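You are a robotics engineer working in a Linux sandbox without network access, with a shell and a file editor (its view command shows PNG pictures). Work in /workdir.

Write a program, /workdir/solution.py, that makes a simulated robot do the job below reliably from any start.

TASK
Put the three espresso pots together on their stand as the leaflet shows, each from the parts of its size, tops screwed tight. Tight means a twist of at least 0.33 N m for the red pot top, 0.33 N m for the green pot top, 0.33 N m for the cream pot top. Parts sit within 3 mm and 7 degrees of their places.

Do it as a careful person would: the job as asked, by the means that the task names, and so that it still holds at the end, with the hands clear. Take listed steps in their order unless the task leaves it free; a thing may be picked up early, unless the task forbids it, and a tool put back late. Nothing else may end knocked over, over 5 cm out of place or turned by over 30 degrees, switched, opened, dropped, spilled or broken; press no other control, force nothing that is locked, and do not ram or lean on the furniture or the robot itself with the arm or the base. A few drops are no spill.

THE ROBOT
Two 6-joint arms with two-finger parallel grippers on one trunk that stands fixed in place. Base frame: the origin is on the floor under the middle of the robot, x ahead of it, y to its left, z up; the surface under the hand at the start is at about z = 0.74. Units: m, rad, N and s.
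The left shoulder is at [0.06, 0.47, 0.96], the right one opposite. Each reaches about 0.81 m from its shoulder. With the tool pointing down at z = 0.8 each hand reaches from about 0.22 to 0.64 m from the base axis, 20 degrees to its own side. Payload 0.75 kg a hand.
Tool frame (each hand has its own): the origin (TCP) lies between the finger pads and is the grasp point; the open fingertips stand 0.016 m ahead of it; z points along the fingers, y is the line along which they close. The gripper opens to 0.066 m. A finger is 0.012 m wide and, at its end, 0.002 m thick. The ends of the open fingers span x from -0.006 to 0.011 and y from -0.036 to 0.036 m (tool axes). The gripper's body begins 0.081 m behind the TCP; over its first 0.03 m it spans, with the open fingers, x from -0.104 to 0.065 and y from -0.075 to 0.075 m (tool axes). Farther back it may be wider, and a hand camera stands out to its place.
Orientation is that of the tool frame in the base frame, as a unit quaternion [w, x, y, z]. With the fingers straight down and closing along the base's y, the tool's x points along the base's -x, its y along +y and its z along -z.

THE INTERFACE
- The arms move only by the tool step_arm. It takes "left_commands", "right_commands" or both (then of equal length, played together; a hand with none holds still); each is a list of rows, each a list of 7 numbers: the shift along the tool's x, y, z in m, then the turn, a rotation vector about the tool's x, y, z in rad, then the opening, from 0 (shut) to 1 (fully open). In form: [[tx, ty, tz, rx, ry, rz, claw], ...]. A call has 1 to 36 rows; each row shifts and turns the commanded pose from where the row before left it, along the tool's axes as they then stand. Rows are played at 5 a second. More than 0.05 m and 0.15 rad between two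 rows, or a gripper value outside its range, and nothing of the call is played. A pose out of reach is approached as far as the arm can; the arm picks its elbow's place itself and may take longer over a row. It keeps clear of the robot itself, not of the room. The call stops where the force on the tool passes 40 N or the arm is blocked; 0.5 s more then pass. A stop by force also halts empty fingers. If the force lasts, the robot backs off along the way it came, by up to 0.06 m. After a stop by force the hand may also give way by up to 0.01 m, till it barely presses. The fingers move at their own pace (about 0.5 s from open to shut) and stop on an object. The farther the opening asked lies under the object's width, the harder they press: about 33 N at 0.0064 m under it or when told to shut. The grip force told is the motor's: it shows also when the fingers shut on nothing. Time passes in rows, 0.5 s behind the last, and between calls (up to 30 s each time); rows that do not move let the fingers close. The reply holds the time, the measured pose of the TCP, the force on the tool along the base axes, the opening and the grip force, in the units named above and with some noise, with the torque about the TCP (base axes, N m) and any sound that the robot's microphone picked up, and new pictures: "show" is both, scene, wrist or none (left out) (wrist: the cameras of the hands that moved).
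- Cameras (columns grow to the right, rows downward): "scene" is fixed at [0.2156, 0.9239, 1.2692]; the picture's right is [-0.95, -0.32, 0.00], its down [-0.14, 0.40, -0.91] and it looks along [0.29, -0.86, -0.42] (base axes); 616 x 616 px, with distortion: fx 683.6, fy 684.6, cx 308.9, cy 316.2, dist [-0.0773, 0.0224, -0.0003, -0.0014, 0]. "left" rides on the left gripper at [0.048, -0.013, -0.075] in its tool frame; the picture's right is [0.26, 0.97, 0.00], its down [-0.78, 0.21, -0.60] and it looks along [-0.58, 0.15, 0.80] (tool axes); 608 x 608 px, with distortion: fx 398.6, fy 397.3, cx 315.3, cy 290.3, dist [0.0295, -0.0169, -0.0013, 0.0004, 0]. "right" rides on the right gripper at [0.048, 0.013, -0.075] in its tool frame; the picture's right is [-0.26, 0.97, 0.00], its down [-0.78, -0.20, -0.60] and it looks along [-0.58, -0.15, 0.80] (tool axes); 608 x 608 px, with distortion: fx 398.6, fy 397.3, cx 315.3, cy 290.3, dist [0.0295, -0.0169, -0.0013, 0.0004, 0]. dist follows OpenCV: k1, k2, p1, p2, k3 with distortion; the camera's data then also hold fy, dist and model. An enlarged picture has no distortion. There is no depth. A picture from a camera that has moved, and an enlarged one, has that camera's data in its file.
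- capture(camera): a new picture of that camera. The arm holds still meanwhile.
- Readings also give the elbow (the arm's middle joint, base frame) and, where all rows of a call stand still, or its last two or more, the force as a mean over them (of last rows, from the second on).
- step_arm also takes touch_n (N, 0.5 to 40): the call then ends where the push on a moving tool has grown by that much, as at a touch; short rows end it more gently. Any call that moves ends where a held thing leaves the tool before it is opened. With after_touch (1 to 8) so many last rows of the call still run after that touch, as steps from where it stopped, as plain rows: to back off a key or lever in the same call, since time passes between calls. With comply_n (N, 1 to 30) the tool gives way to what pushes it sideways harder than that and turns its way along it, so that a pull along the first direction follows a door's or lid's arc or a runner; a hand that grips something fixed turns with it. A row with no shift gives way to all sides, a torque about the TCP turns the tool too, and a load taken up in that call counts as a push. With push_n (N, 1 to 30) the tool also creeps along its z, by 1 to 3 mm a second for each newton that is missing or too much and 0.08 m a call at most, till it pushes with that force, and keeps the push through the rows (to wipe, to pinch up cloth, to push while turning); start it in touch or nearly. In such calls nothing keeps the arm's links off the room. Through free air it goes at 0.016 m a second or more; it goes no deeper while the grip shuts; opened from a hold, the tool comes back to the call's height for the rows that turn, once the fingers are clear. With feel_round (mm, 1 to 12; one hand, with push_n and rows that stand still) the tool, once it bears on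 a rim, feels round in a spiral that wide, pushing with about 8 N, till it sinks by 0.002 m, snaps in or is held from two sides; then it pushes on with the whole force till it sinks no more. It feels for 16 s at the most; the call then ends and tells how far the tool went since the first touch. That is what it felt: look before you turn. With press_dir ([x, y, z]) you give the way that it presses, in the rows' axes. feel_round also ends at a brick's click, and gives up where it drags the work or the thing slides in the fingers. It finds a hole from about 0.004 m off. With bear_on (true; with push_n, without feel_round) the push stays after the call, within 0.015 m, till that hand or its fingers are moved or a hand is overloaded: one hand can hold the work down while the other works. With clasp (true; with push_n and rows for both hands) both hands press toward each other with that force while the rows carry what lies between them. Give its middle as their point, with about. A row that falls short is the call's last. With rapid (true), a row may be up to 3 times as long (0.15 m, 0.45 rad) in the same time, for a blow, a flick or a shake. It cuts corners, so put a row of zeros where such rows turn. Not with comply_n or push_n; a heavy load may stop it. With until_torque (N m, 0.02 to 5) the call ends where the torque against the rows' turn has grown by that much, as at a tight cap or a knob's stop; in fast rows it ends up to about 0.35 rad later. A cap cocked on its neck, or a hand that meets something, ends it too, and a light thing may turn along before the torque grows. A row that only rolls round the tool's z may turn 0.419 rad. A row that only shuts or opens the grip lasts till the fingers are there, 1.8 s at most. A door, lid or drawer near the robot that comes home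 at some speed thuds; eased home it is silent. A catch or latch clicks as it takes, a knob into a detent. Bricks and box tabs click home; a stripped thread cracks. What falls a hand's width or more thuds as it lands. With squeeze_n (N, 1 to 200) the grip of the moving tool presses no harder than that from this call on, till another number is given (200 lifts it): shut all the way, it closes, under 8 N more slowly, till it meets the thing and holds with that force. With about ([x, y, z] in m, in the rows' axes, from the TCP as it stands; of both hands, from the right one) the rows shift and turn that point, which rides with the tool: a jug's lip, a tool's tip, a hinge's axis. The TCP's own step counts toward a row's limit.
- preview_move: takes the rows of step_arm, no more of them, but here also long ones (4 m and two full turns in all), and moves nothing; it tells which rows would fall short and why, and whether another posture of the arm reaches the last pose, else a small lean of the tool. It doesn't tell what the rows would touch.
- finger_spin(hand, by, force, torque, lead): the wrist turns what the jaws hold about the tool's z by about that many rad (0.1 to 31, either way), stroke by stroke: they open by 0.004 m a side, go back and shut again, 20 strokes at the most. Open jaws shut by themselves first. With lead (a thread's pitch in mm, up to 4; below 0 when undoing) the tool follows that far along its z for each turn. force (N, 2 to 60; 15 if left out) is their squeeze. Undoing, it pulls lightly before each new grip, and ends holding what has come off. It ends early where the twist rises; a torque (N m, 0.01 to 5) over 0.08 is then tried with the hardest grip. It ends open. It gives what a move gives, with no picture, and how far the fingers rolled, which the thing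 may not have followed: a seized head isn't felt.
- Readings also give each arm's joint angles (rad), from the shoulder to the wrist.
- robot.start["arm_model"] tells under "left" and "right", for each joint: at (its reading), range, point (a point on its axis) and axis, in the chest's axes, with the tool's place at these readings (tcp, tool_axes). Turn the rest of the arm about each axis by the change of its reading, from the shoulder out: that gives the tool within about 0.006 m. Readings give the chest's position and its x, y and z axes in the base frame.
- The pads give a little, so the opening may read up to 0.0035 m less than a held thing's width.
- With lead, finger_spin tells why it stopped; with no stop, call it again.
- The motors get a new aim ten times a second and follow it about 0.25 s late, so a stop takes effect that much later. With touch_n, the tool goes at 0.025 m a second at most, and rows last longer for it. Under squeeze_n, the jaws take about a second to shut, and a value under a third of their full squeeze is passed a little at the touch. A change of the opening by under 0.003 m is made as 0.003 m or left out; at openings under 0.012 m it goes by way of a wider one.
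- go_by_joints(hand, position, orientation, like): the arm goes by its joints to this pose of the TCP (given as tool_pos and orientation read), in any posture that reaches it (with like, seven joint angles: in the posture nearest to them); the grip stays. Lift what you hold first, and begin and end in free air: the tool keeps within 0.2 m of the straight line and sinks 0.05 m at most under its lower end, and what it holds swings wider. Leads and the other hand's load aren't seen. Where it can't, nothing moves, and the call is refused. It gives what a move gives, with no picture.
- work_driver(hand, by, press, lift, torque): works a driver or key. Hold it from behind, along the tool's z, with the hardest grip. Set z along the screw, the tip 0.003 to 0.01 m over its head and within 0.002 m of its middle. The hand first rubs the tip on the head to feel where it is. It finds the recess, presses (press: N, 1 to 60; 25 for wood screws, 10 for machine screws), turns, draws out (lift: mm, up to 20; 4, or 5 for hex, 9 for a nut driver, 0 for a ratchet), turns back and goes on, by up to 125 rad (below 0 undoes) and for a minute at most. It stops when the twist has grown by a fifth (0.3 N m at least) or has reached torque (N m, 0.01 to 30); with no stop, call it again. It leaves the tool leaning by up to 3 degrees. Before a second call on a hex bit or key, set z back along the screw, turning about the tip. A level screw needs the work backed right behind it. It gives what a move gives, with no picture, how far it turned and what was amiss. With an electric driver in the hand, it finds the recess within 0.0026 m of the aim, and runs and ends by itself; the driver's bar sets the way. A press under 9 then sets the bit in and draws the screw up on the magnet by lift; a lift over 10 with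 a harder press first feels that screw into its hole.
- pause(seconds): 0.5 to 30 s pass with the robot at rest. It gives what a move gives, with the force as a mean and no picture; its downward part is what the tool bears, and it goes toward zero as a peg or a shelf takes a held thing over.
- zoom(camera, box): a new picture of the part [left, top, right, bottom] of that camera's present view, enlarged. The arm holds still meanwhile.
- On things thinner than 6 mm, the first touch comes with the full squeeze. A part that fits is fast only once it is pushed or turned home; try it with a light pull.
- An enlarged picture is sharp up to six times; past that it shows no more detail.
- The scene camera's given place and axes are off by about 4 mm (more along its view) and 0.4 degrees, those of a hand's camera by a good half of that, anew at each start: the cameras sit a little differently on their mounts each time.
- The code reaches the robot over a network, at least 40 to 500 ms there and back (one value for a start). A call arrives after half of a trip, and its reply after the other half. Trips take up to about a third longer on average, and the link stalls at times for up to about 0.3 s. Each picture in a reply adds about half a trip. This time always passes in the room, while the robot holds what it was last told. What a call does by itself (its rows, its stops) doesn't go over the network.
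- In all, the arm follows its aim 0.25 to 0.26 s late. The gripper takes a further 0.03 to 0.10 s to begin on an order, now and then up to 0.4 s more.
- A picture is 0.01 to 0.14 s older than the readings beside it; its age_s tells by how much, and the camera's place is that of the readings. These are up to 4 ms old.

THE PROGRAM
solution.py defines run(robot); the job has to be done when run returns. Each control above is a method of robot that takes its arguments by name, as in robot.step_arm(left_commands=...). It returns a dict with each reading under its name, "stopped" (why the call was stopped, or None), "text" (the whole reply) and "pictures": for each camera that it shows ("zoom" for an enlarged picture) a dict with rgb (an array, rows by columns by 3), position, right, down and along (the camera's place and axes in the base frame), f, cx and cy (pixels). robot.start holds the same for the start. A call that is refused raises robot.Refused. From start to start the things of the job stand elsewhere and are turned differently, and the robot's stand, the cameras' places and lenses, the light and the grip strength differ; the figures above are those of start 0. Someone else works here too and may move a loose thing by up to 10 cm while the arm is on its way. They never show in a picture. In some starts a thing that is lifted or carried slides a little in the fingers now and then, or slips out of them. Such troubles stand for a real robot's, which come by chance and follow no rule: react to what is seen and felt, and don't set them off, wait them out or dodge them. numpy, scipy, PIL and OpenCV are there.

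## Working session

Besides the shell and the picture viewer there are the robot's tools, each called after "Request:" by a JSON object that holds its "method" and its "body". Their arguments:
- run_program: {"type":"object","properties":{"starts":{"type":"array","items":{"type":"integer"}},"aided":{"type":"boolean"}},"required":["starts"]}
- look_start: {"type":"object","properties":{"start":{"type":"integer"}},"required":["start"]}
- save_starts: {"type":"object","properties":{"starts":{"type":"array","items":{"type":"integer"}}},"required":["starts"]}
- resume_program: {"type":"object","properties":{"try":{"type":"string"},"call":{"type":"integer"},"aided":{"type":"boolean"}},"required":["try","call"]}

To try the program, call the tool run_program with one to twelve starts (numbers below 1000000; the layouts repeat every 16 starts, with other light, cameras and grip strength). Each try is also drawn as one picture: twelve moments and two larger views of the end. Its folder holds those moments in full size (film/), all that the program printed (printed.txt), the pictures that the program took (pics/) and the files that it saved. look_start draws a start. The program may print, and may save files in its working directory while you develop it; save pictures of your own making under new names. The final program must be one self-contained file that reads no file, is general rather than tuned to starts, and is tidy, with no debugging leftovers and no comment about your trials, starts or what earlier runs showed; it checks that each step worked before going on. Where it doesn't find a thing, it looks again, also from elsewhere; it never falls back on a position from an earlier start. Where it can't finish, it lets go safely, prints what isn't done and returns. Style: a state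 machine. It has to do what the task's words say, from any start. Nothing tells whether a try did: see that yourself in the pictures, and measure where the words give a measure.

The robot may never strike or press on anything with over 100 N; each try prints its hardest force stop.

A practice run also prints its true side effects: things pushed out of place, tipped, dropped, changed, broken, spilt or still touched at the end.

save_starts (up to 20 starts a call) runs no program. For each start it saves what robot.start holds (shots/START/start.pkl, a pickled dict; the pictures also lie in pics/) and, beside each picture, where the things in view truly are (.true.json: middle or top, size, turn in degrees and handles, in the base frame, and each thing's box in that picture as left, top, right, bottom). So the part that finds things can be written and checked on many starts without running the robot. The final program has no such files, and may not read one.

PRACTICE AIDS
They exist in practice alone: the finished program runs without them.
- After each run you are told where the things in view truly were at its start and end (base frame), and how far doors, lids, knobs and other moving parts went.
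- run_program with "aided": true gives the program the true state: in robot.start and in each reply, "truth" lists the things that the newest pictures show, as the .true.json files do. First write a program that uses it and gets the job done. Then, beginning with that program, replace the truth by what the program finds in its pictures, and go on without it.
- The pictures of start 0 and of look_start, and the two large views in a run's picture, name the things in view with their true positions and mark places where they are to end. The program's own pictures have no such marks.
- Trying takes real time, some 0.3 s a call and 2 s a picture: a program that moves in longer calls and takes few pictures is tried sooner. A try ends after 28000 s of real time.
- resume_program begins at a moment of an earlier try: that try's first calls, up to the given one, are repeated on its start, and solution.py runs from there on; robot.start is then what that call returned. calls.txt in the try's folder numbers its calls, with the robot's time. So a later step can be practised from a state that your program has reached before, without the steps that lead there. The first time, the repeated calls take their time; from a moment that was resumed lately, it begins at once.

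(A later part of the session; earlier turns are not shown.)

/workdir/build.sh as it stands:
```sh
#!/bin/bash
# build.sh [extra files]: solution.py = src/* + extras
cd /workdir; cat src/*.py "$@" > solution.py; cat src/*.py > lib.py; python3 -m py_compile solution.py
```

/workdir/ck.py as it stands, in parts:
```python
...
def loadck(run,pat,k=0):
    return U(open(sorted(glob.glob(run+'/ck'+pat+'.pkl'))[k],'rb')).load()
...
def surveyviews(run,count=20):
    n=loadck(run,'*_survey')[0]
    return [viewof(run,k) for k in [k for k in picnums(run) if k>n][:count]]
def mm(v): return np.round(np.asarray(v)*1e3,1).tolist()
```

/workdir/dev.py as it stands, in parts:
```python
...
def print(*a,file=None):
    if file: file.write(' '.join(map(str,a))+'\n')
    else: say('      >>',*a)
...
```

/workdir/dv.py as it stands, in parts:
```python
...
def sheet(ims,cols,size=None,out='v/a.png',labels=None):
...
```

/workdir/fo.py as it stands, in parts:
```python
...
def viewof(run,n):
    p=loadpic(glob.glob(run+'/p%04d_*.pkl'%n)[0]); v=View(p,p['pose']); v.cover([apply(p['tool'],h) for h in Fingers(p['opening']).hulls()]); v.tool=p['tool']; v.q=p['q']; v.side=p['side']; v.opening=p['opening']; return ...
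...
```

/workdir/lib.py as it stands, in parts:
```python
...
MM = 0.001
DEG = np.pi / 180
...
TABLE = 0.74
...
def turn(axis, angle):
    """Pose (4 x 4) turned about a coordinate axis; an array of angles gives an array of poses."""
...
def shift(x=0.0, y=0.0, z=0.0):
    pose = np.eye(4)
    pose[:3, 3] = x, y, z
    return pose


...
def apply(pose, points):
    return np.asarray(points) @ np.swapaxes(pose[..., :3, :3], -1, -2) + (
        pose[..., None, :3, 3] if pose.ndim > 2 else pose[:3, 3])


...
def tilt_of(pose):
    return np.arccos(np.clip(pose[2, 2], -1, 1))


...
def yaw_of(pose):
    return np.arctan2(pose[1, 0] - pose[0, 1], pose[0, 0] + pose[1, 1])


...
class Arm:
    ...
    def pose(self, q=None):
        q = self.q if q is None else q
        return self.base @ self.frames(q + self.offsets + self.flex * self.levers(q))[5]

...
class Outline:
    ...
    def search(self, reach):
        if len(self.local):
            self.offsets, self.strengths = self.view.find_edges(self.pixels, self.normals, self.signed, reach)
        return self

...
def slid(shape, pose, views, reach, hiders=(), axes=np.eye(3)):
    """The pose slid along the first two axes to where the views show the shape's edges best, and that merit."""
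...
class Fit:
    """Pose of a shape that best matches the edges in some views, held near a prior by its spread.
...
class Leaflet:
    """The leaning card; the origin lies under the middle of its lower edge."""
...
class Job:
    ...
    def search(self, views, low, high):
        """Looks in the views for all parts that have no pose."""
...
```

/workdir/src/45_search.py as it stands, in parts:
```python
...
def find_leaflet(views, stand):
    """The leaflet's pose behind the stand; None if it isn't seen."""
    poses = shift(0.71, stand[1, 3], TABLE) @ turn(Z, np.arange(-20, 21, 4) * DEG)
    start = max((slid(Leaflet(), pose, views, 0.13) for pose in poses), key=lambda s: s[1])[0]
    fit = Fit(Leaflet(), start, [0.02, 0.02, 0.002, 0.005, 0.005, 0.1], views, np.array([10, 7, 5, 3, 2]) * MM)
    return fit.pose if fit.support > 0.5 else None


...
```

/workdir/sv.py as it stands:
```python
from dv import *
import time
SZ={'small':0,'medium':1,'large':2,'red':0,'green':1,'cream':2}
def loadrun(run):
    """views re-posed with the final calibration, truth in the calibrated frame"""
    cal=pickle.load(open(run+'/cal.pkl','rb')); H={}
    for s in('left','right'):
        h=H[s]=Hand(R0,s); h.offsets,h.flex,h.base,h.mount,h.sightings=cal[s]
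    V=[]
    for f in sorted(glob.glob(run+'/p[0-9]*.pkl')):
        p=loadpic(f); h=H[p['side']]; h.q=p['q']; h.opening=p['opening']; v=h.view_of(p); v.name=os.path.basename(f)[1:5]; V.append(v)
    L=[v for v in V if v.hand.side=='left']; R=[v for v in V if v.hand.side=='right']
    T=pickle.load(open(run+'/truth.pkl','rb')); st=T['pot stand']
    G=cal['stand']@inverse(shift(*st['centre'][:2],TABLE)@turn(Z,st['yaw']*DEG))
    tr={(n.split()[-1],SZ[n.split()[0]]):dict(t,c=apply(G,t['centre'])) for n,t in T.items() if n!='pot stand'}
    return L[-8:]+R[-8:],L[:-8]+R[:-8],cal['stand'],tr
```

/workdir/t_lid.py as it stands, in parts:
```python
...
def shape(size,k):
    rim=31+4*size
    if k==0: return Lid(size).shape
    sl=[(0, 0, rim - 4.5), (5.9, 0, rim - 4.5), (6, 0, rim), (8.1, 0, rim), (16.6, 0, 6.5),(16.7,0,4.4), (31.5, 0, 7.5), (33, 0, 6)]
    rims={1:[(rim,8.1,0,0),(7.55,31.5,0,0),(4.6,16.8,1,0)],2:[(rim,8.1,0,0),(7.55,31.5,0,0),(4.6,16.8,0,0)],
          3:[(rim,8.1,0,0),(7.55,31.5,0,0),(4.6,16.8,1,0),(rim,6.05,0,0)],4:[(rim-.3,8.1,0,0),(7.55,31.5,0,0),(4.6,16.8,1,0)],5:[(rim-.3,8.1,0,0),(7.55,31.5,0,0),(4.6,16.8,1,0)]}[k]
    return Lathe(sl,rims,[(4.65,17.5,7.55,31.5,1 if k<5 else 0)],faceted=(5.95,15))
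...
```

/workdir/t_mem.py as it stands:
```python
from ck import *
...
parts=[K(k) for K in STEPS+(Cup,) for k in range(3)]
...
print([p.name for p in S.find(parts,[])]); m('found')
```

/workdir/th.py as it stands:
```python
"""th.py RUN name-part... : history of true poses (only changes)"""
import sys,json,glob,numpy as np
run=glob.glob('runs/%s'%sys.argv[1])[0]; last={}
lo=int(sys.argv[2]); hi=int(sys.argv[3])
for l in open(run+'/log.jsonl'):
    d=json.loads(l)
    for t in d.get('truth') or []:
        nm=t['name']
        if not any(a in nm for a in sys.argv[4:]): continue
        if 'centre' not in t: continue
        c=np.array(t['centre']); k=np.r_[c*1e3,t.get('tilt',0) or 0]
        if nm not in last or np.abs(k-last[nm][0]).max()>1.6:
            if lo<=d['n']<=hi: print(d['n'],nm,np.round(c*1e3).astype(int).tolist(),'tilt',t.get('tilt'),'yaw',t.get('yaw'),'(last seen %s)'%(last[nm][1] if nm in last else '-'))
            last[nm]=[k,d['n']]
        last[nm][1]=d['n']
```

```bash
cd /workdir; cat src/60_plan*; cat dev.py
```

```text
# ---------------------------------------------------------------- planning

Transfer = namedtuple("Transfer", "cost hand grasp place final")
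Strokes = namedtuple("Strokes", "cost hand heading lean half")


def box_points(*spans):
    """Points on the faces of a box given in mm."""
    axes = [np.linspace(low, high, int((high - low) / 28) + 2) for low, high in spans]
    return np.array([point for point in itertools.product(*axes) if any(map(tuple.__contains__, spans, point))]) * MM


class Room:
    """Where everything is, and how well a hand can work there."""

    WALL, RACK, TALLEST, DETOUR = 0.88, 0.53, TABLE + 85 * MM, 1.8
    BODY = np.vstack([box_points((-24, 30), (-76, 76), (-104, -72)), box_points((45, 65), (-26, 26), (-92, -67)),
                      box_points((-110, -45), (-30, 30), (-142, -92)), box_points((-38, 36), (-38, 38), (-220, -125))])

    def __init__(self):
        self.stand, self.seats, self.leaflet, self.bare, self.left_end = None, [], None, [], 0.58
        self.parts = {(kind, size): kind(size) for kind in STEPS + (Cup,) for size in range(3)}

    def known(self, *without):
        return [part for part in self.parts.values() if part.pose is not None and part not in without]

    def pot(self, size):
        """The parts of a pot that are in their places, from the bottom up."""
        return [self.parts[kind, size] for kind in STEPS if self.parts[kind, size].placed]

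    def set_stand(self, pose):
        self.stand = pose
        self.seats = [Body(ring, pose @ shift(*seat)) for ring, seat in zip(Stand.RINGS, Stand.SEATS)]

    def seat_of(self, part):
        return self.parts[part.RESTS_ON, part.size] if part.RESTS_ON else self.seats[part.size]

    def place_of(self, part):
        """Where a part belongs: upright, on the axis of what takes it."""
        seat = self.seat_of(part)
        return shift(*apply(seat.pose, [0, 0, seat.shape.height])) @ shift(z=part.level) @ turn(Z, yaw_of(seat.pose))

    def clearance(self, points, without=()):
        """The least distance from each set of points to the wall, the rack beside the table, the leaflet and the parts."""
        least = np.minimum(self.WALL - points[..., X], np.maximum(self.left_end - points[..., Y], self.RACK - points[..., X])).min(-1)
        if self.leaflet is not None:
            x, y, z = np.moveaxis(apply(inverse(self.leaflet @ Leaflet.FACE), points), -1, 0)
            least = np.minimum(least, np.max([-x, np.abs(y) - Leaflet.HALF_WIDTH, z - Leaflet.HEIGHT], 0).min(-1))
        for part in self.known(*without):
            close = (length(points - part.pose[:3, 3]) < 0.14).any(-1)
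            if close.any():
                least[close] = np.minimum(least[close], part.distance(points[close]).min(-1))
        return least

    def hand_clearance(self, poses, opening, touched=(), floor=BOARD):
        """The clearance of a hand at each pose. The fingers may be near the touched parts and the floor."""
        fingers, body = apply(poses, Fingers(opening).points()), apply(poses, self.BODY)
        least = np.min([self.clearance(fingers, touched) + 3 * MM, self.clearance(body), body[..., Z].min(-1) - BOARD], 0)
        return np.where(fingers[..., Z].min(-1) < floor, -1, least)

    def effort(self, hand, poses, opening, touched=(), floor=BOARD):
        """How awkward each pose is for a hand: stretched, near a joint's end, or near things. Infinite if impossible."""
        q = hand.joints(np.stack([poses, shift(z=30 * MM) @ poses]))
        margin, cost = hand.margin(q).min(0), np.full(len(poses), np.inf)
        able = margin > -0.01
        if able.any():
            gap = self.hand_clearance(poses[able], opening, touched, floor)
            cost[able] = (3 * np.maximum(1.3 - q[0, able, 2], 0) ** 2 + np.interp(margin[able], (-0.01, 0.04, 0.25), (5, 0.42, 0))
                          + 0.03 * length(q[0, able, 3::2]) + 0.02 * length((q[0, able] - hand.q)[:, 3::2])
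                          + np.interp(gap / MM, (-2, 4, 16), (8, 0.75, 0), left=np.inf))
        return cost

    def taking(self, hand, part, pose, grasps):
        """The effort of each grasp (in the part's frame) of a part at a pose."""
        touched = [part] + [other for other in self.pot(part.size) if length(other.pose[:2, 3] - pose[:2, 3]) < 20 * MM]
        poses, floor = pose @ grasps, min(part.lowest(pose) - 2 * MM, BOARD + 8 * MM)
        return self.effort(hand, poses, part.width + 14 * MM, touched, floor) + 0.2 * part.unease(poses, 0.15, 0.3)

    def putting(self, hand, part, place, grasp, spins):
        """The least effort of bringing a part, held by a grasp, to a place, and the place turned accordingly."""
        places = place @ turn(Z, spins)
        cost = self.taking(hand, part, place, turn(Z, spins) @ grasp)
        return cost.min(), places[cost.argmin()]

    def transfer(self, hand, part, pose, place, final, spins):
        """The easiest way for a hand to take a part from a pose to a place."""
        best, weight = Transfer(np.inf, hand, None, None, final), 1.5 if final else 1
        for pitch in sorted(part.PITCHES, key=abs):
            awkward = part.AWKWARD * pitch ** 2 + 0.2 * max(-pitch, 0)
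            for grasps in part.grasps(pitch) if awkward < best.cost else ():
                cost = awkward + self.taking(hand, part, pose, grasps)
                if cost.min() < best.cost:
                    further, turned = self.putting(hand, part, place, grasps[cost.argmin()], spins)
                    if cost.min() + weight * further < best.cost:
                        best = Transfer(cost.min() + weight * further, hand, grasps[cost.argmin()], turned, final)
        return best

    def spots(self, part):
        """Free places, on the stand's deck or the bare table, at which a part can be set down on its way."""
        rings = np.array([ring.radius for ring in Stand.RINGS])
        found = [self.stand @ shift(*spot) for spot in Stand.SPOTS
                 if not lying(part.pose) and (length(Stand.SEATS - spot) - rings).min() > part.shape.radius + 2 * MM]
        found = [pose for pose in found if not near(self.known(part), pose, 60 * MM)]
        for pose in self.bare:
            if len(found) < 8 and all(length(pose[:2, 3] - other[:2, 3]) > 0.07 for other in found):
                found += [] if near(self.known(part), pose, 0.11) else [pose]
        return found

    def route(self, hands, part):
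        """The next transfer of a part: to its place or, where that is much easier, to a spot for a new grip."""
        place = self.place_of(part)
        best = min((self.transfer(hand, part, part.pose, place, True, part.SPINS) for hand in hands), key=lambda way: way.cost)
        spots = self.spots(part)
        stops = [(spot, part.SPINS) for spot in spots]
        if lying(part.pose):
            stops += [(spot @ turn(Z, spin) @ resting, [0])
                      for spot in spots[:4] for spin in SPINS[::2] for resting in part.restings()[:1]]
        detour = self.DETOUR + 0.5 * part.TIPPY
        for stop, spins in stops if best.cost > detour + 0.5 else ():
            way = min((self.transfer(hand, part, part.pose, stop, False, spins) for hand in hands), key=lambda way: way.cost)
            for hand in hands if way.cost + detour < best.cost else ():
                cost = way.cost + detour + self.transfer(hand, part, way.place, place, True, part.SPINS).cost
                best = way._replace(cost=cost) if cost < best.cost else best
        return best

    def strokes(self, hands, top):
        """The easiest way to turn a top with the fingers spread inside its rim."""
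        ways = []
        for hand, lean, aside in itertools.product(hands, np.arange(0, 0.9, 0.05), (0, -0.2, 0.2)):
            way = Strokes(0, hand, hand.heading_to(top.pose[:3, 3]) + aside, lean, np.clip(0.2 / (lean + 0.01), 0.42, 0.9))
            cost = self.effort(hand, top.spread(way, np.linspace(-1, 1, 5)), top.span, self.pot(top.size))
            ways.append(way._replace(cost=cost.max() + 0.6 * lean ** 2 + abs(aside)))
        return min(ways, key=lambda way: way.cost)

    def pinch(self, hand, boiler, way):
        """The easiest tool pose for a pinch of a boiler's neck that closes along a way."""
        found = []
        for pitch in np.arange(-4, 10) / 10:
            poses = shift(z=5.5 * MM) @ boiler.pose @ boiler.grasps(pitch)[0]
            cost = self.effort(hand, poses, FULL_OPENING, self.pot(boiler.size))
            cost += pitch ** 2 + 4 * (1 - np.abs(poses[:, :2, Y] @ way))
            found.append((cost.min(), poses[cost.argmin()]))
        return min(found, key=lambda one: one[0])[1]

    def sighting(self, hand, target, distance, heading, lean, twist=np.eye(4)):
        """A free tool pose that faces a target, leant no more than it needs to be; None if there is none."""
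        for farther, more in itertools.product((1, 1.3), np.arange(0, 1.15, 0.05)):
            pose = hand.facing(target, distance * farther, tool_down(heading, lean + more) @ twist)
            pose[Y, 3], pose[Z, 3] = min(pose[Y, 3], self.left_end - 0.13), max(pose[Z, 3], TABLE + 0.13)
            if hand.margin(hand.joints(pose)) > 0.1 and self.hand_clearance(pose[None], FULL_OPENING)[0] > 20 * MM:
                return pose
        return None

    def vantage(self, hand, pose, part, thing, hiders=()):
        """A tool pose a little above this one, from which the camera sees much of a thing, for the work on a part."""
        offsets = np.array(list(itertools.product((-50, -25, 0, 25, 50), (-50, -25, 0, 25, 50), (20, 45, 70)))) * MM
        poses = np.array([shift(*offset) for offset in offsets]) @ pose
        points = np.vstack([hand.points(), self.BODY])
        gaps = np.minimum(*(self.clearance(apply(ends, points), [hand.load]) for ends in (poses, (poses + pose) / 2)))
        able = (hand.margin(hand.joints(poses)) > 0.02) & (gaps > min(gaps.max(), 8 * MM) - MM)
        view, best, most = hand.view_of(hand.lens), shift(z=20 * MM) @ pose, 0
        favours = (1 - 3 * length(offsets)) * 0.6 ** part.unease(poses, 30 * MM, 0.3)
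        for tool, favour in zip(poses[able], favours[able]):
            view.pose = tool @ hand.mount
            load = [Body(hand.load.shape, tool @ hand.load_pose)] if hand.load else []
            slant = length(unit(view.eye - apply(thing.pose, [0, 0, thing.shape.height]))[:2])
            pixels = Outline(thing.shape, thing.pose, view, load + list(hiders)).pixels
            worth = np.clip(np.minimum(pixels, view.size - pixels).min(1) / 60, 0, 1).sum() * favour * min(1, 0.5 + slant)
            best, most = (tool, worth) if worth > most else (best, most)
        return best

    def path(self, hand, pose):
        """The lowest joint path to a pose that keeps clear of what is known, and above what may be unknown."""
        shares = np.linspace(0, 1, 41)[:, None]
        line = hand.q + (hand.joints(pose) - hand.q) * np.clip(1.4 * shares - 0.2, 0, 1)
        hump = np.clip(4 * np.minimum(shares, 1 - shares), 0, 1)
        points, best, least = np.vstack([hand.points(), self.BODY]), None, np.inf
        for lift, fold in sorted(itertools.product((0, 0.05, 0.1, 0.15, 0.2, 0.3, 0.4, 0.55, 0.7), (0, 0.25, 0.5)), key=sum):
            path = np.clip(line + hump * [0, -lift - fold / 2, fold, 0, -fold / 2, 0], *JOINT_RANGE)
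            poses = hand.pose(path)
            swept, tools = apply(poses, points), poses[:, :3, 3]
            gaps = np.stack([self.clearance(swept, [hand.load]), swept[..., Z].min(-1) - self.TALLEST])
            wanted = np.minimum(*(gaps[:, [end]] - 2 * MM + 0.3 * length(tools - tools[end]) for end in (0, -1)))
            lack = (np.minimum(wanted, (15 if hand.load else 35) * MM) - gaps).max()
            best, least = (path, lack) if lack < least else (best, least)
            if least <= 0:
                break
        return np.vstack([hand.q, best])


import json as _json, pickle as _pickle, time as _time, traceback as _tb
np.set_printoptions(precision=4, suppress=True, linewidth=200)
SZ={'small':0,'medium':1,'large':2,'red':0,'green':1,'cream':2}
class Rec:
    """dev wrapper: logs calls and saves pictures under the call number"""
    def __init__(s, robot, n=0):
        s.robot=robot; s.n=n; s.start=robot.start; s.Refused=robot.Refused; s.log=open('log.jsonl','w'); s.truth={}
        s.note(robot.start)
    def note(s,r):
        for t in r.get('truth',[]) or []:
            w=t['name'].split()
            s.truth[(w[-1],SZ.get(w[0]))]=dict(t,n=s.n)
    def __getattr__(s,name):
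        def call(**kw):
            s.n+=1
            r=getattr(s.robot,name)(**kw); s.note(r)
            d={k:v for k,v in r.items() if k not in('pictures','text','chest axes','chest position')}
            d.update(n=s.n,call=name,kw={k:(len(v) if 'commands' in k else v) for k,v in kw.items()})
            extra=[l for l in r.get('text','').split('\n') if l and not l.startswith(('left','right','chest','time'))]
            if name not in('capture','zoom') and extra: d['text']=extra
            s.log.write(_json.dumps(d,default=str)+'\n'); s.log.flush()
            return r
        return call
def dump(name,obj): _pickle.dump(obj,open(name+'.pkl','wb'))
def savepic(robot,pic,name,**extra):
    d=dict(pic,**extra); d['rgb']=cv2.imencode('.png',pic['rgb'][...,::-1],[cv2.IMWRITE_PNG_COMPRESSION,1])[1].tobytes()
    dump('p%04d_%s'%(robot.n,name),d)
def mm(v): return np.round(np.asarray(v)*1e3,1).tolist()
def say(*a):
    with open('dev.txt','a') as f: print(*a,file=f)
def print(*a,file=None):
    if file: file.write(' '.join(map(str,a))+'\n')
    else: say('      >>',*a)
_send=Arm.send
def _logged(self,aims,**o):
    q0=self.q.copy()
    try: return _send(self,aims,**o)
    finally:
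        with open('lag.jsonl','a') as f: f.write(_json.dumps([self.robot.n,self.side,len(aims),q0.tolist(),self.q.tolist(),self.aim.tolist(),0,self.rising.tolist(),self.opening])+'\n')
Arm.send=_logged
_view_of=Hand.view_of
def _saved(self,p):
    v=_view_of(self,p); v.n=self.robot.n
    if p is not self.lens: savepic(self.robot,p,self.side,side=self.side,q=self.q,opening=self.opening,pose=v.pose,tool=self.pose())
    return v
Hand.view_of=_saved
class _P(_pickle.Pickler):
    def persistent_id(s,o):
        if isinstance(o,Rec): return 'robot'
        if isinstance(o,type) and globals().get(o.__name__) is o: return 'cls:'+o.__name__ if o.__module__==Job.__module__ or o in(Transfer,Strokes) else None
        if isinstance(o,np.ndarray) and o.shape==(608,608,3): return 'blank'
def checkpoint(robot,state,name=''):
    _P(open('ck%04d%s.pkl'%(robot.n,name),'wb')).dump((robot.n,robot.truth,state))
def restore(robot,path):
    class U(_pickle.Unpickler):
        def persistent_load(s,i): return robot if i=='robot' else np.zeros((608,608,3),np.uint8) if i=='blank' else globals()[i[4:]]
    robot.n,robot.truth,state=U(open('/workdir/runs/'+path,'rb')).load(); return state
def scenezoom(robot,at,r,name='scene'):
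    p=robot.scene; v=View(p,camera_pose(p)); half=int(np.clip(r*v.scale(np.array(at)),51,300)); c,w=np.clip(v.project(np.array(at)),half,v.size-half).astype(int).tolist()
    Z_=robot.zoom(camera='scene',box=[c-half,w-half,c+half,w+half])['pictures']['zoom']
    cv2.imwrite('z%04d_%s.png'%(robot.n,name),Z_['rgb'][...,::-1])
_inch=Arm.inch
def _inch2(self,step,point,scale):
    a=apply(self.pose(),point); q=self.aim.copy(); _inch(self,step,point,scale)
    with open('inch.txt','a') as f: print(self.robot.n,'want',mm(step[:3]),'got',mm(apply(self.pose(),point)-a),'dq',mm(self.aim-q),self.reply[self.side+'_force'],file=f)
Arm.inch=_inch2
_settle=Arm.settle
def _settle2(self,pose,point=(0,0,0),**k):
    n=self.robot.n; ok=_settle(self,pose,point,**k)
    if k.get('tries')==12: say('      settled',n,self.robot.n,ok,mm(-self.miss(pose,point)[:3]))
    elif not ok and k.get('tries')!=2: say('      unsettled',n,self.robot.n,mm(self.miss(pose,point)))
    return ok
Arm.settle=_settle2
_sink=Arm.sink
def _sink2(self,pose,point,**k):
    n=self.robot.n; left=_sink(self,pose,point,**k); say('      sink',n,self.robot.n,mm(-self.miss(pose,point)[:3]),'q',np.round(self.q,2)); return left
Arm.sink=_sink2
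def _fitlog(name):
    f0=globals()[name]
    def f(part,view,*a):
        before=part.pose.copy(); fit=f0(part,view,*a); nm=getattr(part,'name','ring')
        if nm=='ring' and not isinstance(part.shape,Ring): return fit
        say('     ',name,getattr(view,'n',0),nm,'n%d sup %.2f'%(fit.count,fit.support),mm(between(before,fit.pose)[:3]),'tilt %.1f'%(tilt_of(fit.pose)/DEG))
        with open('fits.pkl','ab') as o: _pickle.dump((getattr(view,'n',0),name,nm,before,fit.pose,fit.support,[(x.local) for x in fit.outlines]),o)
        return fit
    globals()[name]=f
for _n in('flat_fit','examined','held_fit','seat_fit','placed_fit'): _fitlog(_n)
def _true_offset(robot,job,part):
    T=robot.truth; k=(type(part).__name__.lower(),part.size)
    if k not in T: return ''
    t=T[k]; seat=job.room.seat_of(part)
    if part.RESTS_ON:
        u=T.get((part.RESTS_ON.__name__.lower(),part.size))
        if u is None: return ''
        ref=np.array(u['centre'])+[0,0,seat.shape.height/2+part.level]
    else:
        u=T['stand',None]; ref=apply(shift(*u['centre'][:2],TABLE)@turn(Z,u['yaw']*DEG),Stand.SEATS[part.size])
    return 'TRUE %s tilt %s yaw %s (%d)'%(mm(np.array(t['centre'])-[0,0,part.shape.height/2]-ref),t.get('tilt'),t.get('yaw'),t['n']-robot.n)
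RESUME=None; STOP_AT=None; HOOK=None; FZ=[]
_follow=Arm.follow
def _follow2(self,*a,**k):
    _follow(self,*a,**k)
    if k.get('push'): Job.fz='%d/%d/%d'%(k['push'],self.reply[self.side+'_force'][2],self.force)
Arm.follow=_follow2; Job.fz=0
def run(robot):
    robot=Rec(robot); robot.scene=robot.start['pictures'].get('scene')
    job=restore(robot,RESUME) if RESUME else Job(robot)
    if HOOK and HOOK(job): return
    last=None
    while job.state:
        state,t0=job.state,_time.process_time()
        if state!='stroke' or last!='stroke': checkpoint(robot,job,'_'+state)
        if STOP_AT and STOP_AT(job): break
        if state in('approach','enter'):
            w=job.way; say(robot.n,'==',state,job.part.name,*(('%s cost %.2f final %s pitch %.2f'%(w.hand.side,w.cost,w.final,np.arccos(-w.grasp[2,2])),'at',mm(job.part.pose[:3,3])) if state=='approach' else ()))
        elif state not in('choose','stroke'): say(robot.n,' ',state)
        try: job.step()
        except Exception: _tb.print_exc(); say(_tb.format_exc()); break
        last=state; dt=_time.process_time()-t0
        if dt>8: say('      cpu %.0f s'%dt)
        if job.state in('recover','locate'): say('      !!',job.state,job.hand.reply.get('stopped'),'open',mm(job.hand.opening))
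        if state=='take' and job.hand.load: say('      open',mm(job.hand.opening),'of',mm(job.part.width))
        if state=='enter': say('      way',job.way.hand.side,np.round([job.way.cost,job.way.lean,job.way.half],2),'span',mm(job.span),'of',mm(job.part.span),'q',np.round(job.hand.q,2))
        if state=='stroke': t=robot.truth.get(('boiler',job.part.size),{}); FZ.append('%s:%.0f:%s,%s'%(job.fz,job.part.drift*1e3,int(t.get('yaw',0)),t.get('tilt')))
        if state=='stroke' and job.state!='stroke': say('      fz',*FZ); FZ.clear()
        if state=='stroke' and job.state!='stroke': say('      twists',job.part.twists,'turned %.1f'%job.part.turned)
        if state in('verify','leave') and job.part.pose is not None: say('      offset',mm((job.part.pose-job.room.place_of(job.part))[:3,3]),job.state,job.part.placed,job.part.tight,_true_offset(robot,job,job.part))
        if state=='survey': say('      missing',[p.name for p in job.room.parts.values() if p.pose is None],'bare',len(job.room.bare))
    checkpoint(robot,job,'_end')
```

```bash
cd /workdir; cat ck.py t_tum.py t_sv.py dry.py; cat mock.py | head -120; ls runs | tail -30; ls runs/048_start51 | grep -E "^ck.*locate|^p10[12]"
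```

```text
from fo import *
class U(pickle.Unpickler):
    def persistent_load(s,i): return None if i=='robot' else np.zeros((608,608,3),np.uint8) if i=='blank' else globals()[i[4:]]
    def find_class(s,m,n): return globals()[n] if n in globals() and not m.startswith('numpy') else super().find_class(m,n)
def loadck(run,pat,k=0):
    return U(open(sorted(glob.glob(run+'/ck'+pat+'.pkl'))[k],'rb')).load()
def picnums(run): return sorted(int(p.split('/p')[-1][:4]) for p in glob.glob(run+'/p[0-9][0-9][0-9][0-9]_*.pkl'))
def surveyviews(run,count=20):
    n=loadck(run,'*_survey')[0]
    return [viewof(run,k) for k in [k for k in picnums(run) if k>n][:count]]
def mm(v): return np.round(np.asarray(v)*1e3,1).tolist()
from ck import *
import time
def slants(part,tilts):
    return np.array([turn(Z, heading) @ turn(Y, tilt) @ turn(Z, -heading) @ shift(*-part.middle)
                     for tilt in np.array(tilts) * DEG
                     for heading in np.linspace(0, 2 * np.pi, int(18 * np.sin(tilt)) + 1, endpoint=False)])
def tumbled_fit(part, middles, view, reach, hiders):
    poses=[shift(*m)@s for m in middles for s in slants(part,(0,14,28,45))]
    finds=sorted((slid(part.shape,p,[view],reach) for p in poses if part.lowest(p)>TABLE-10*MM),key=lambda f:-f[1])
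    return loose_fit(part,[p for p,_ in finds[:8]],view,4*MM,hiders)
run='runs/048_start51'
n,T,job=loadck(run,'0335_locate'); part=job.part; known=job.room.known(part)
V=[viewof(run,k) for k in (337,340,342)]
t0=time.time(); out=[]
for dx,dy in itertools.product((-.055,0,.055),repeat=2):
    place=np.array([.485+dx,-.04+dy])
    top=max([TABLE+.02]+[apply(o.pose,[0,0,o.shape.height])[Z] for o in near(known,shift(*place),.075)])
    mids=[np.r_[place,z] for z in np.arange(top+part.middle[Z],TABLE,-.025)]
    for v in best_views(part,shift(*mids[0]),V,2):
        f=tumbled_fit(part,mids,v,.03,near(known,shift(*place)))
        p,m=judged(part,f.pose,V,near(known,f.pose))
        out.append((m,f.support,mm(f.pose[:3,3]),round(tilt_of(f.pose)/DEG),mm(p[:3,3]),round(tilt_of(p)/DEG)))
for o in sorted(out,reverse=True): print('%.2f %.2f'%o[:2],*o[2:])
print(time.time()-t0)
v=viewof(run,437); f=tumbled_fit(part,[np.array([.475,-.042,z]) for z in (.825,.80)],v,.03,known); print(f.support,mm(f.pose[:3,3]),tilt_of(f.pose)/DEG)
"""t_sv.py idx... : offline survey"""
from ck import *
import sv,time,resource
runs=sorted(glob.glob('runs/038*')+glob.glob('runs/039*'),key=lambda r:int(r.split('start')[1]))+sorted(glob.glob('runs/043*')+sum((glob.glob('runs/%s*'%a) for a in os.environ.get('MORE','').split()),[]))
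_top=Search.toppled
def top(s,p,k):
    r=_top(s,p,k)
    if r: print('    toppled',p.name,[(np.round(apply(a,p.middle)[:2],3).tolist(),round(tilt_of(a)/DEG),round(float(m),2)) for a,m in r[:5]])
    return r
Search.toppled=top
_st=Search.standing
def st(s,p,k):
    r=_st(s,p,k); p.merit=max([m for _,m in r],default=-1); return r
Search.standing=st
for i in map(int,sys.argv[1:]):
    run=runs[i]; t0=time.time(); tr={}
    if i<16:
        V,C,stand,t=sv.loadrun(run); tr={k:(v['c'],v['tilt']) for k,v in t.items()}
    else:
        V=surveyviews(run); ck=loadck(run,'*_choose') if glob.glob(run+'/ck*_choose.pkl') else loadck(run,'*_survey'); stand=ck[2].room.stand
        tr={k:(np.array(v['centre']),v.get('tilt',0)) for k,v in ck[1].items() if 'centre' in v}
    leaf=find_leaflet(V,stand)
    for v in V: v.cover([apply(leaf,Leaflet.CORNERS)])
    parts=[K(k) for K in STEPS+(Cup,) for k in range(3)]
    Search(V,Area(*Job.CORNERS)).find(parts,[]); out=[]
    for p in parts:
        key=(type(p).__name__.lower(),p.size)
        if p.pose is None: out.append('MISS '+p.name); continue
        s='%s%d %.2f'%(key[0][:3],p.size,p.merit)
        if key in tr:
            e=apply(p.pose,[0,0,p.shape.height/2])-tr[key][0]; dt=tilt_of(p.pose)/DEG-tr[key][1]
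            if length(e[:2])>(.016 if key[0]=='top' or lying(p.pose) else .008) or abs(dt)>6: out.append(s+' ERR %s t%d/%d'%(np.round(e*1e3).astype(int).tolist(),tilt_of(p.pose)/DEG,tr[key][1])); continue
        if p.merit<.1 or lying(p.pose): out.append(s+' t%d'%(tilt_of(p.pose)/DEG))
    print(i,run[5:],'%.0fs %dMB'%(time.time()-t0,resource.getrusage(0).ru_maxrss/1e3),'; '.join(out),flush=True)
RESUME='041_start0/ck0077_approach.pkl'
def HOOK(job):
    # dry run: all fits return the prior
    global flat_fit,examined,held_fit,seat_fit,placed_fit
    class F:
        def __init__(s,part,*a): s.pose=part.pose; s.support=.9
    flat_fit=examined=held_fit=seat_fit=placed_fit=F
    for p in job.room.parts.values():
        q=type(p)(p.size); q.pose=p.pose; p.__dict__=q.__dict__
    job.inside=False; job.room.left_end=.7; job.station=job.sighted=None; job.hands[0].force=job.hands[1].force=0; job.robot.robot.hold=0
    grip=Arm.grip
    def g(self,opening,rest=0,**o):
        r=grip(self,opening,rest,**o)
        if opening==0: self.robot.robot.hold=job.part.width
        else: self.robot.robot.hold=0
        self.opening=max(self.opening,self.robot.robot.hold); return r
    Arm.grip=g
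    rd=Arm.read
    def r2(self,reply):
        rd(self,reply); self.opening=max(self.opening,getattr(self.robot.robot,'hold',0)) if self.claw==0 else self.opening; return reply
    Arm.read=r2
    Arm.lag=lambda self,q,rising: np.zeros(6)
"""python3 mock.py RUN CALL : dry-runs solution.py against ideal arms and blank pictures"""
import sys,os,json,runpy,pickle,numpy as np
sys.path.insert(0,'/workdir'); import lib
from lib import *
class Mock:
    class Refused(Exception): pass
    def __init__(s,start,reply=None):
        s.start=start; s.arms={k:Arm(s,k) for k in('left','right')}; s.t=0
        for k,a in s.arms.items():
            if reply: a.read(reply)
            a.cmd=a.frames(a.q)[5]
    def reply(s):
        r=dict(stopped=None,text='',pictures={},time_s=s.t)
        for k,a in s.arms.items():
            q=np.zeros(7);q[REAL_JOINTS]=a.q*a.signs
            r.update({k+'_joint angles':q.tolist(),k+'_tool_pos':a.frames(a.q)[5][:3,3].tolist(),k+'_opening':a.opening,k+'_force':[0,0,0],k+'_wrist_torque':[0,0,0],k+'_grasp_force':0})
        return r
    def step_arm(s,**kw):
        for k,a in s.arms.items():
            rows=kw.get(k+'_commands',[]); assert len(rows)<=36
            for r in rows:
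                r=np.array(r);assert length(r[:3])<=.05 and (length(r[3:6])<=.15 or abs(r[5])<.42) and 0<=r[6]<=1,r
                a.cmd=a.cmd@nudged(np.eye(4),r[:6]);a.opening=max(r[6]*.066,.005);s.t+=.2
                q=a.solve(a.cmd)
                if not np.isnan(q).any(): a.q=q
        return s.reply()
    def pic(s,c): return dict(s.start['pictures'][c],rgb=np.full((608,608,3),128,np.uint8))
    def capture(s,camera): return dict(pictures={camera:s.pic(camera)})
    def zoom(s,camera,box): return dict(pictures={'zoom':s.pic(camera)})
    def __getattr__(s,n): return lambda **kw:s.reply()
if __name__=='__main__':
    L=[json.loads(l) for l in open('/workdir/runs/%s/log.jsonl'%sys.argv[1])]
    r=[l for l in L if l['n']<=int(sys.argv[2]) and 'left_opening' in l][-1]
    os.makedirs('/tmp/mock',exist_ok=True);os.chdir('/tmp/mock')
    runpy.run_path('/workdir/solution.py')['run'](Mock(pickle.load(open('/workdir/shots/0/start.pkl','rb')),r))
041_start0
042_start0
043_start0
043_start33
043_start34
043_start35
043_start36
043_start37
043_start38
043_start39
043_start40
043_start41
043_start42
043_start43
044_start35
045_start35
046_start38
047_start38
048_start51
048_start52
048_start53
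048_start54
048_start55
048_start56
048_start57
048_start58
048_start59
048_start60
048_start62
048_start63
ck0335_locate.pkl
ck1021_locate.pkl
p1019_left.pkl
p1021_left.pkl
p1023_left.pkl
p1025_left.pkl
p1028_right.pkl
```

```bash
cd /workdir; cat fo.py | head -40; cat > t_loc.py <<'E'
from ck import *
import time
run='runs/048_start51'
for ckn,ns in (('0335_locate',(337,340,342)),('1021_locate',(1023,1025,1028))):
    n,T,job=loadck(run,ckn); part=job.part
    for p in job.room.parts.values():
        q=type(p)(p.size); p.shape,p.held_shape=q.shape,q.held_shape; p.lost_at=None
    part.lost_at, part.pose = apply(part.pose, part.middle), None
    V=[viewof(run,k) for k in ns]
    t0=time.time()
    job.search(V,part.lost_at[:2]-.2,part.lost_at[:2]+.2)
    print(part.name,mm(part.lost_at),None if part.pose is None else (mm(apply(part.pose,[0,0,part.shape.height/2])),tilt_of(part.pose)/DEG),'%.1fs'%(time.time()-t0))
E
python3 t_loc.py; python3 th.py 048_start51 1000 1030 "red lid" "small lid"; python3 th.py 048_start51 330 345 gasket | tail -5
```

```text
"""fo.py RUN n n n ... : pictures with the logged fits drawn in"""
from dv import *
def fits(run):
    out=[]
    with open(run+'/fits.pkl','rb') as f:
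        while True:
            try: out.append(pickle.load(f))
            except EOFError: return out
def viewof(run,n):
    p=loadpic(glob.glob(run+'/p%04d_*.pkl'%n)[0]); v=View(p,p['pose']); v.cover([apply(p['tool'],h) for h in Fingers(p['opening']).hulls()]); v.tool=p['tool']; v.q=p['q']; v.side=p['side']; v.opening=p['opening']; return v
def runof(a): return glob.glob('runs/%s*'%a)[0] if not os.path.isdir('runs/'+a) else 'runs/'+a
def overlay(run,n,F):
    v=viewof(run,n); im=v.rgb.copy()
    for (m,kind,nm,before,pose,sup,loc) in F:
        if m==n and len(loc[0]):
            for u in v.project(apply(pose,loc[0])): cv2.circle(im,(int(u[0]*16),int(u[1]*16)),22,(255,0,255) if kind=='seat_fit' else (0,90,255),-1,cv2.LINE_AA,4)
    return im
if __name__=='__main__':
    ims=[];lab=[]
    for a in sys.argv[1:]:
        if '_' in a: run=runof(a); F=fits(run); continue
        a=str(min(int(p.split('/p')[-1][:4]) for p in glob.glob(run+'/p[0-9][0-9][0-9][0-9]_*.pkl') if int(p.split('/p')[-1][:4])>=int(a)))
        ims.append(overlay(run,int(a),F)); lab.append(run[5:]+' '+a)
    n=len(ims); c=2 if n<=2 else 3 if n<=6 else 4 if n<=12 else 5
    sheet(ims,c,min(608,1500//c),labels=lab)
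medium gasket [448.1, 12.1, 902.7] ([481.3, -49.5, 824.0], np.float64(10.204135184418725)) 4.9s
small lid [559.9, 60.3, 868.2] ([552.6, 61.9, 871.2], np.float64(6.903775921295841)) 4.1s
330 medium gasket [410, -451, 757] tilt 1 yaw -99.0 (last seen 329)
331 medium gasket [409, -451, 773] tilt 0 yaw -100.0 (last seen 330)
332 medium gasket [478, -50, 824] tilt 10 yaw -165.0 (last seen 331)
```

```bash
cd /workdir; ./build.sh dev.py dry.py; timeout 560 python3 mock.py 041_start0 77; tail -30 /tmp/mock/dev.txt; grep -c "==" /tmp/mock/dev.txt
```

```text
      unsettled 818 823 [-0.6, 0.1, 1.2, 0.5, 3.0, -2.0]
      open 15.0 of 15.0
825   carry
828   lower
      settled 830 831 True [-0.2, 0.1, -1.8]
      sink 831 834 [-0.2, 0.2, 0.0] q [ 0.93  0.65  1.23  0.05  0.93 -0.06]
836   verify
      offset [0.0, 0.0, 0.0] choose True True TRUE [203.0, -935.0, -65.0] tilt 0 yaw -92.0 (-761)
838 == approach medium lid right cost 0.05 final True pitch 0.15 at [423.6, -555.2, 738.9]
840   take
      unsettled 841 846 [0.0, 0.0, 2.5, -1.0, -0.0, 0.0]
      unsettled 847 852 [-0.1, -0.0, 1.4, -1.0, 1.2, 0.1]
      open 15.0 of 15.0
854   carry
857   lower
      settled 859 860 True [-0.1, 0.2, -2.0]
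      sink 860 863 [-0.2, 0.2, 0.3] q [ 0.7   0.57  1.28  0.08  1.23 -0.28]
865   verify
      offset [0.0, 0.0, 0.0] choose True True TRUE [-84.0, -901.0, -73.0] tilt 0 yaw 140.0 (-790)
867 == approach large lid right cost 0.70 final True pitch 0.65 at [550.5, -350.4, 746.4]
869   take
      unsettled 870 875 [-0.1, -0.0, 2.6, -8.5, 2.2, 0.7]
      open 15.0 of 15.0
879   carry
882   lower
      settled 884 885 True [-0.1, 0.1, -3.3]
      sink 885 888 [-0.2, -0.0, -0.9] q [ 0.77  0.67  1.19 -0.12  0.66  0.26]
890   verify
      offset [0.0, 0.0, 0.0] choose True True TRUE [-70.0, -741.0, -73.0] tilt 0 yaw -91.0 (-815)
892   finish
24
```

```bash
cd /workdir; ./build.sh dev.py; (MORE="048" timeout 500 python3 t_sv.py 5 8 11 | grep -v "^    " > /tmp/sv1.txt & MORE="048" timeout 500 python3 t_sv.py 10 14 28 | grep -v "^    " > /tmp/sv2.txt; wait); cat /tmp/sv1.txt /tmp/sv2.txt; free -m; tail -c 300 solution.py
```

```text
5 038_start5 68s 318MB bas1 0.10 t74; top1 0.05 t13
8 039_start8 118s 370MB bas0 0.05 t64; bas1 0.02 t64; top2 0.08 t10
11 039_start11 71s 373MB bas2 0.06 t65
10 039_start10 24s 301MB 
               total        used        free      shared  buff/cache   available
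Mem:            3984         350        3433          13         436        3634
Swap:              0           0           0
t',mm((job.part.pose-job.room.place_of(job.part))[:3,3]),job.state,job.part.placed,job.part.tight,_true_offset(robot,job,job.part))
        if state=='survey': say('      missing',[p.name for p in job.room.parts.values() if p.pose is None],'bare',len(job.room.bare))
    checkpoint(robot,job,'_end')Traceback (most recent call last):
  File "/workdir/t_sv.py", line 23, in <module>
    for v in V: v.cover([apply(leaf,Leaflet.CORNERS)])
                         ~~~~~^^^^^^^^^^^^^^^^^^^^^^
  File "/workdir/lib.py", line 58, in apply
    return np.asarray(points) @ np.swapaxes(pose[..., :3, :3], -1, -2) + (
                                            ~~~~^^^^^^^^^^^^^
TypeError: 'NoneType' object is not subscriptable
```

```bash
cd /workdir; cat t_mem.py; cat sv.py | head -40; ls -d runs/038* runs/039*; cat t_leaf.py | head -30
```

```text
from ck import *
import resource,time
m('start'); run='runs/048_start52'
V=surveyviews(run); stand=loadck(run,'*_survey')[2].room.stand; m('views %d'%len(V))
leaf=find_leaflet(V,stand); m('leaflet')
parts=[K(k) for K in STEPS+(Cup,) for k in range(3)]
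S=Search(V,Area(*Job.CORNERS)); m('plans')
print([p.name for p in S.find(parts,[])]); m('found')

from dv import *
import time
SZ={'small':0,'medium':1,'large':2,'red':0,'green':1,'cream':2}
def loadrun(run):
    """views re-posed with the final calibration, truth in the calibrated frame"""
    cal=pickle.load(open(run+'/cal.pkl','rb')); H={}
    for s in('left','right'):
        h=H[s]=Hand(R0,s); h.offsets,h.flex,h.base,h.mount,h.sightings=cal[s]
    V=[]
    for f in sorted(glob.glob(run+'/p[0-9]*.pkl')):
        p=loadpic(f); h=H[p['side']]; h.q=p['q']; h.opening=p['opening']; v=h.view_of(p); v.name=os.path.basename(f)[1:5]; V.append(v)
    L=[v for v in V if v.hand.side=='left']; R=[v for v in V if v.hand.side=='right']
    T=pickle.load(open(run+'/truth.pkl','rb')); st=T['pot stand']
    G=cal['stand']@inverse(shift(*st['centre'][:2],TABLE)@turn(Z,st['yaw']*DEG))
    tr={(n.split()[-1],SZ[n.split()[0]]):dict(t,c=apply(G,t['centre'])) for n,t in T.items() if n!='pot stand'}
    return L[-8:]+R[-8:],L[:-8]+R[:-8],cal['stand'],tr
runs/038_start0
runs/038_start1
runs/038_start2
runs/038_start3
runs/038_start4
runs/038_start5
runs/038_start6
runs/038_start7
runs/039_start10
runs/039_start11
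runs/039_start12
runs/039_start13
runs/039_start14
runs/039_start15
runs/039_start8
runs/039_start9
from sv import *
class Leaflet:
    def __init__(s,w=205,L=305,lean=.53,z=2): s.w,s.L,s.lean,s.z=w*MM,L*MM,lean,z*MM
    def edges(s,eye):
        c=apply(shift(z=s.z)@turn(Y,s.lean),[(0,s.w,0),(0,s.w,s.L),(0,-s.w,s.L),(0,-s.w,0)])
        return np.vstack([line_edge(a,b,count=40) for a,b in zip(c,np.roll(c,-1,0))])
D=[]
for run in sorted(glob.glob('runs/037*'))[:8]:
    V,C,stand,tr=loadrun(run); t0=time.time(); vs=C+[V[5],V[11]]
    r=[slid(Leaflet(),shift(.7,stand[1,3],TABLE)@turn(Z,a*DEG),vs,.12) for a in range(-20,21,4)]
    P,m=max(r,key=lambda r:r[1]); f=Fit(Leaflet(),P,[.02,.02,.002,.005,.005,.1],vs,np.array([10,7,5,3,2])*MM)
    print(run[-2:],np.round([x[1] for x in r],2),round(f.support,2),f.pose[:2,3],round(yaw_of(f.pose)/DEG,1),stand[:2,3],round(time.time()-t0,1)); D.append((vs,P,f.pose))
x=dict(w=205,L=305,lean=.53,z=2);st=dict(w=3,L=6,lean=.02,z=2)
def ev(x):
    F=[Fit(Leaflet(**x),P,[.02,.02,.002,.005,.005,.1],vs,np.array([4,2])*MM,start=Q) for vs,P,Q in D[:3]]; return np.mean([f.support for f in F]),F
for it in range(2):
    for n in x:
        c=[(ev(dict(x,**{n:x[n]+d}))[0],x[n]+d) for d in np.array([-3,-2,-1,0,1,2,3])*st[n]*(1 if it<1 else .4)]; x[n]=round(max(c)[1],3)
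    e,F=ev(x); print(x,e); D=[(a,b,f.pose) for (a,b,_),f in zip(D,F)]
sheet([drawo(o,F[0].pose) for o in F[0].outlines if len(o.local)>40][:8],4,400)
```

```bash
cd /workdir; cat > t_lf2.py <<'E'
from ck import *
import sv
for run in ['runs/039_start14','runs/039_start13']:
    V,C,stand,t=sv.loadrun(run)
    poses = shift(0.71, stand[1, 3], TABLE) @ turn(Z, np.arange(-20, 21, 4) * DEG)
    r=[slid(Leaflet(), pose, V, 0.13) for pose in poses]
    start = max(r, key=lambda s: s[1])[0]
    fit = Fit(Leaflet(), start, [0.02, 0.02, 0.002, 0.005, 0.005, 0.1], V, np.array([10, 7, 5, 3, 2]) * MM)
    print(run,len(V),np.round([m for _,m in r],2),fit.support,fit.count,mm(fit.pose[:3,3]),yaw_of(fit.pose)/DEG,mm(stand[:3,3]))
    if '14' in run: sheet([v.rgb for v in V],4,375,labels=[v.name for v in V])
for run in sorted(glob.glob('runs/043*')+glob.glob('runs/048*')):
    try: V=surveyviews(run); stand=loadck(run,'*_survey')[2].room.stand
    except Exception as e: print(run,e); continue
    poses = shift(0.71, stand[1, 3], TABLE) @ turn(Z, np.arange(-20, 21, 4) * DEG)
    r=[slid(Leaflet(), pose, V, 0.13) for pose in poses]
    start = max(r, key=lambda s: s[1])[0]
    fit = Fit(Leaflet(), start, [0.02, 0.02, 0.002, 0.005, 0.005, 0.1], V, np.array([10, 7, 5, 3, 2]) * MM)
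    print(run,int(run.split('start')[1])%16,len(V),'%.2f %.2f'%(max(m for _,m in r),fit.support),fit.count,mm(fit.pose[:2,3]),round(yaw_of(fit.pose)/DEG),mm(stand[:2,3]))
E
python3 t_lf2.py
```

```text
runs/039_start14 16 [0.63 0.7  0.76 0.78 0.67 0.59 0.53 0.51 0.51 0.5  0.49] 0.48810493120539444 553 [693.7, -109.5, 741.2] -9.044336647353202 [512.6, -86.8, 740.0]
runs/039_start13 16 [0.53 0.56 0.57 0.65 0.74 0.82 0.77 0.66 0.59 0.55 0.53] 0.7784823128862055 506 [688.2, 45.1, 741.1] -0.34404974899421803 [473.5, 23.1, 740.0]
runs/043_start0 0 20 0.79 0.58 793 [726.9, -75.2] 1 [480.8, -43.4]
runs/043_start33 1 20 0.68 0.72 728 [680.7, 157.1] 2 [416.7, 127.6]
runs/043_start34 2 20 0.79 0.80 654 [658.2, 9.7] -5 [449.5, 27.8]
runs/043_start35 3 20 0.72 0.82 759 [656.8, -77.2] -4 [478.2, 14.3]
runs/043_start36 4 20 0.74 0.72 723 [656.0, -40.4] 0 [481.8, -83.2]
runs/043_start37 5 20 0.69 0.71 649 [646.5, -17.8] 5 [468.3, 45.0]
runs/043_start38 6 20 0.81 0.80 753 [704.2, -63.1] 4 [557.7, -47.4]
runs/043_start39 7 20 0.76 0.75 810 [778.4, 103.8] -3 [585.0, 75.5]
runs/043_start40 8 20 0.83 0.70 728 [680.2, -36.4] 5 [447.2, -54.4]
runs/043_start41 9 20 0.75 0.80 842 [779.1, -15.6] 10 [572.6, 56.2]
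runs/043_start42 10 20 0.84 0.76 778 [693.9, -88.7] 2 [495.4, -75.1]
runs/043_start43 11 20 0.68 0.83 775 [740.9, 41.6] -2 [526.3, -3.8]
runs/048_start51 3 20 0.70 0.74 736 [656.1, -78.4] -4 [476.9, 13.6]
runs/048_start52 4 20 0.77 0.85 720 [656.5, -40.7] 0 [482.0, -82.9]
runs/048_start53 5 20 0.67 0.69 635 [645.8, -19.0] 5 [468.4, 43.9]
runs/048_start54 6 20 0.84 0.56 774 [703.5, -61.9] 4 [558.3, -47.0]
runs/048_start55 7 20 0.76 0.67 756 [778.8, 103.9] -3 [584.4, 76.2]
runs/048_start56 8 20 0.78 0.64 729 [680.8, -35.9] 5 [447.5, -54.7]
runs/048_start57 9 20 0.73 0.77 811 [778.9, -17.6] 10 [572.6, 54.9]
runs/048_start58 10 20 0.90 0.78 739 [693.9, -88.6] 2 [496.1, -74.8]
runs/048_start59 11 20 0.77 0.83 777 [740.1, 41.4] -2 [525.3, -3.8]
runs/048_start60 12 20 0.85 0.68 742 [667.8, -41.7] -5 [508.4, -44.0]
runs/048_start62 14 20 0.80 0.80 759 [689.0, -107.4] -10 [511.9, -86.9]
runs/048_start63 15 20 0.67 0.77 763 [648.6, 107.9] 0 [422.6, 58.5]
```

```bash
cd /workdir; sed -i 's/return fit.pose if fit.support > 0.5 else None/return fit.pose if fit.support > 0.42 else None/' src/45_search.py; ./build.sh dev.py; rm -rf src_c12; cp -r src src_c12; df -h /workdir | tail -1; du -sh runs; (while true; do echo $(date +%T) $(free -m | sed -n 2p); sleep 30; done > /tmp/mem.log 2>&1 &) ; sleep 1; cat /tmp/mem.log
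```

```text
/dev/vda        252G  7.4G   74G  10% /
5.7G	runs
09:25:29 Mem: 3984 372 3144 13 703 3612
```

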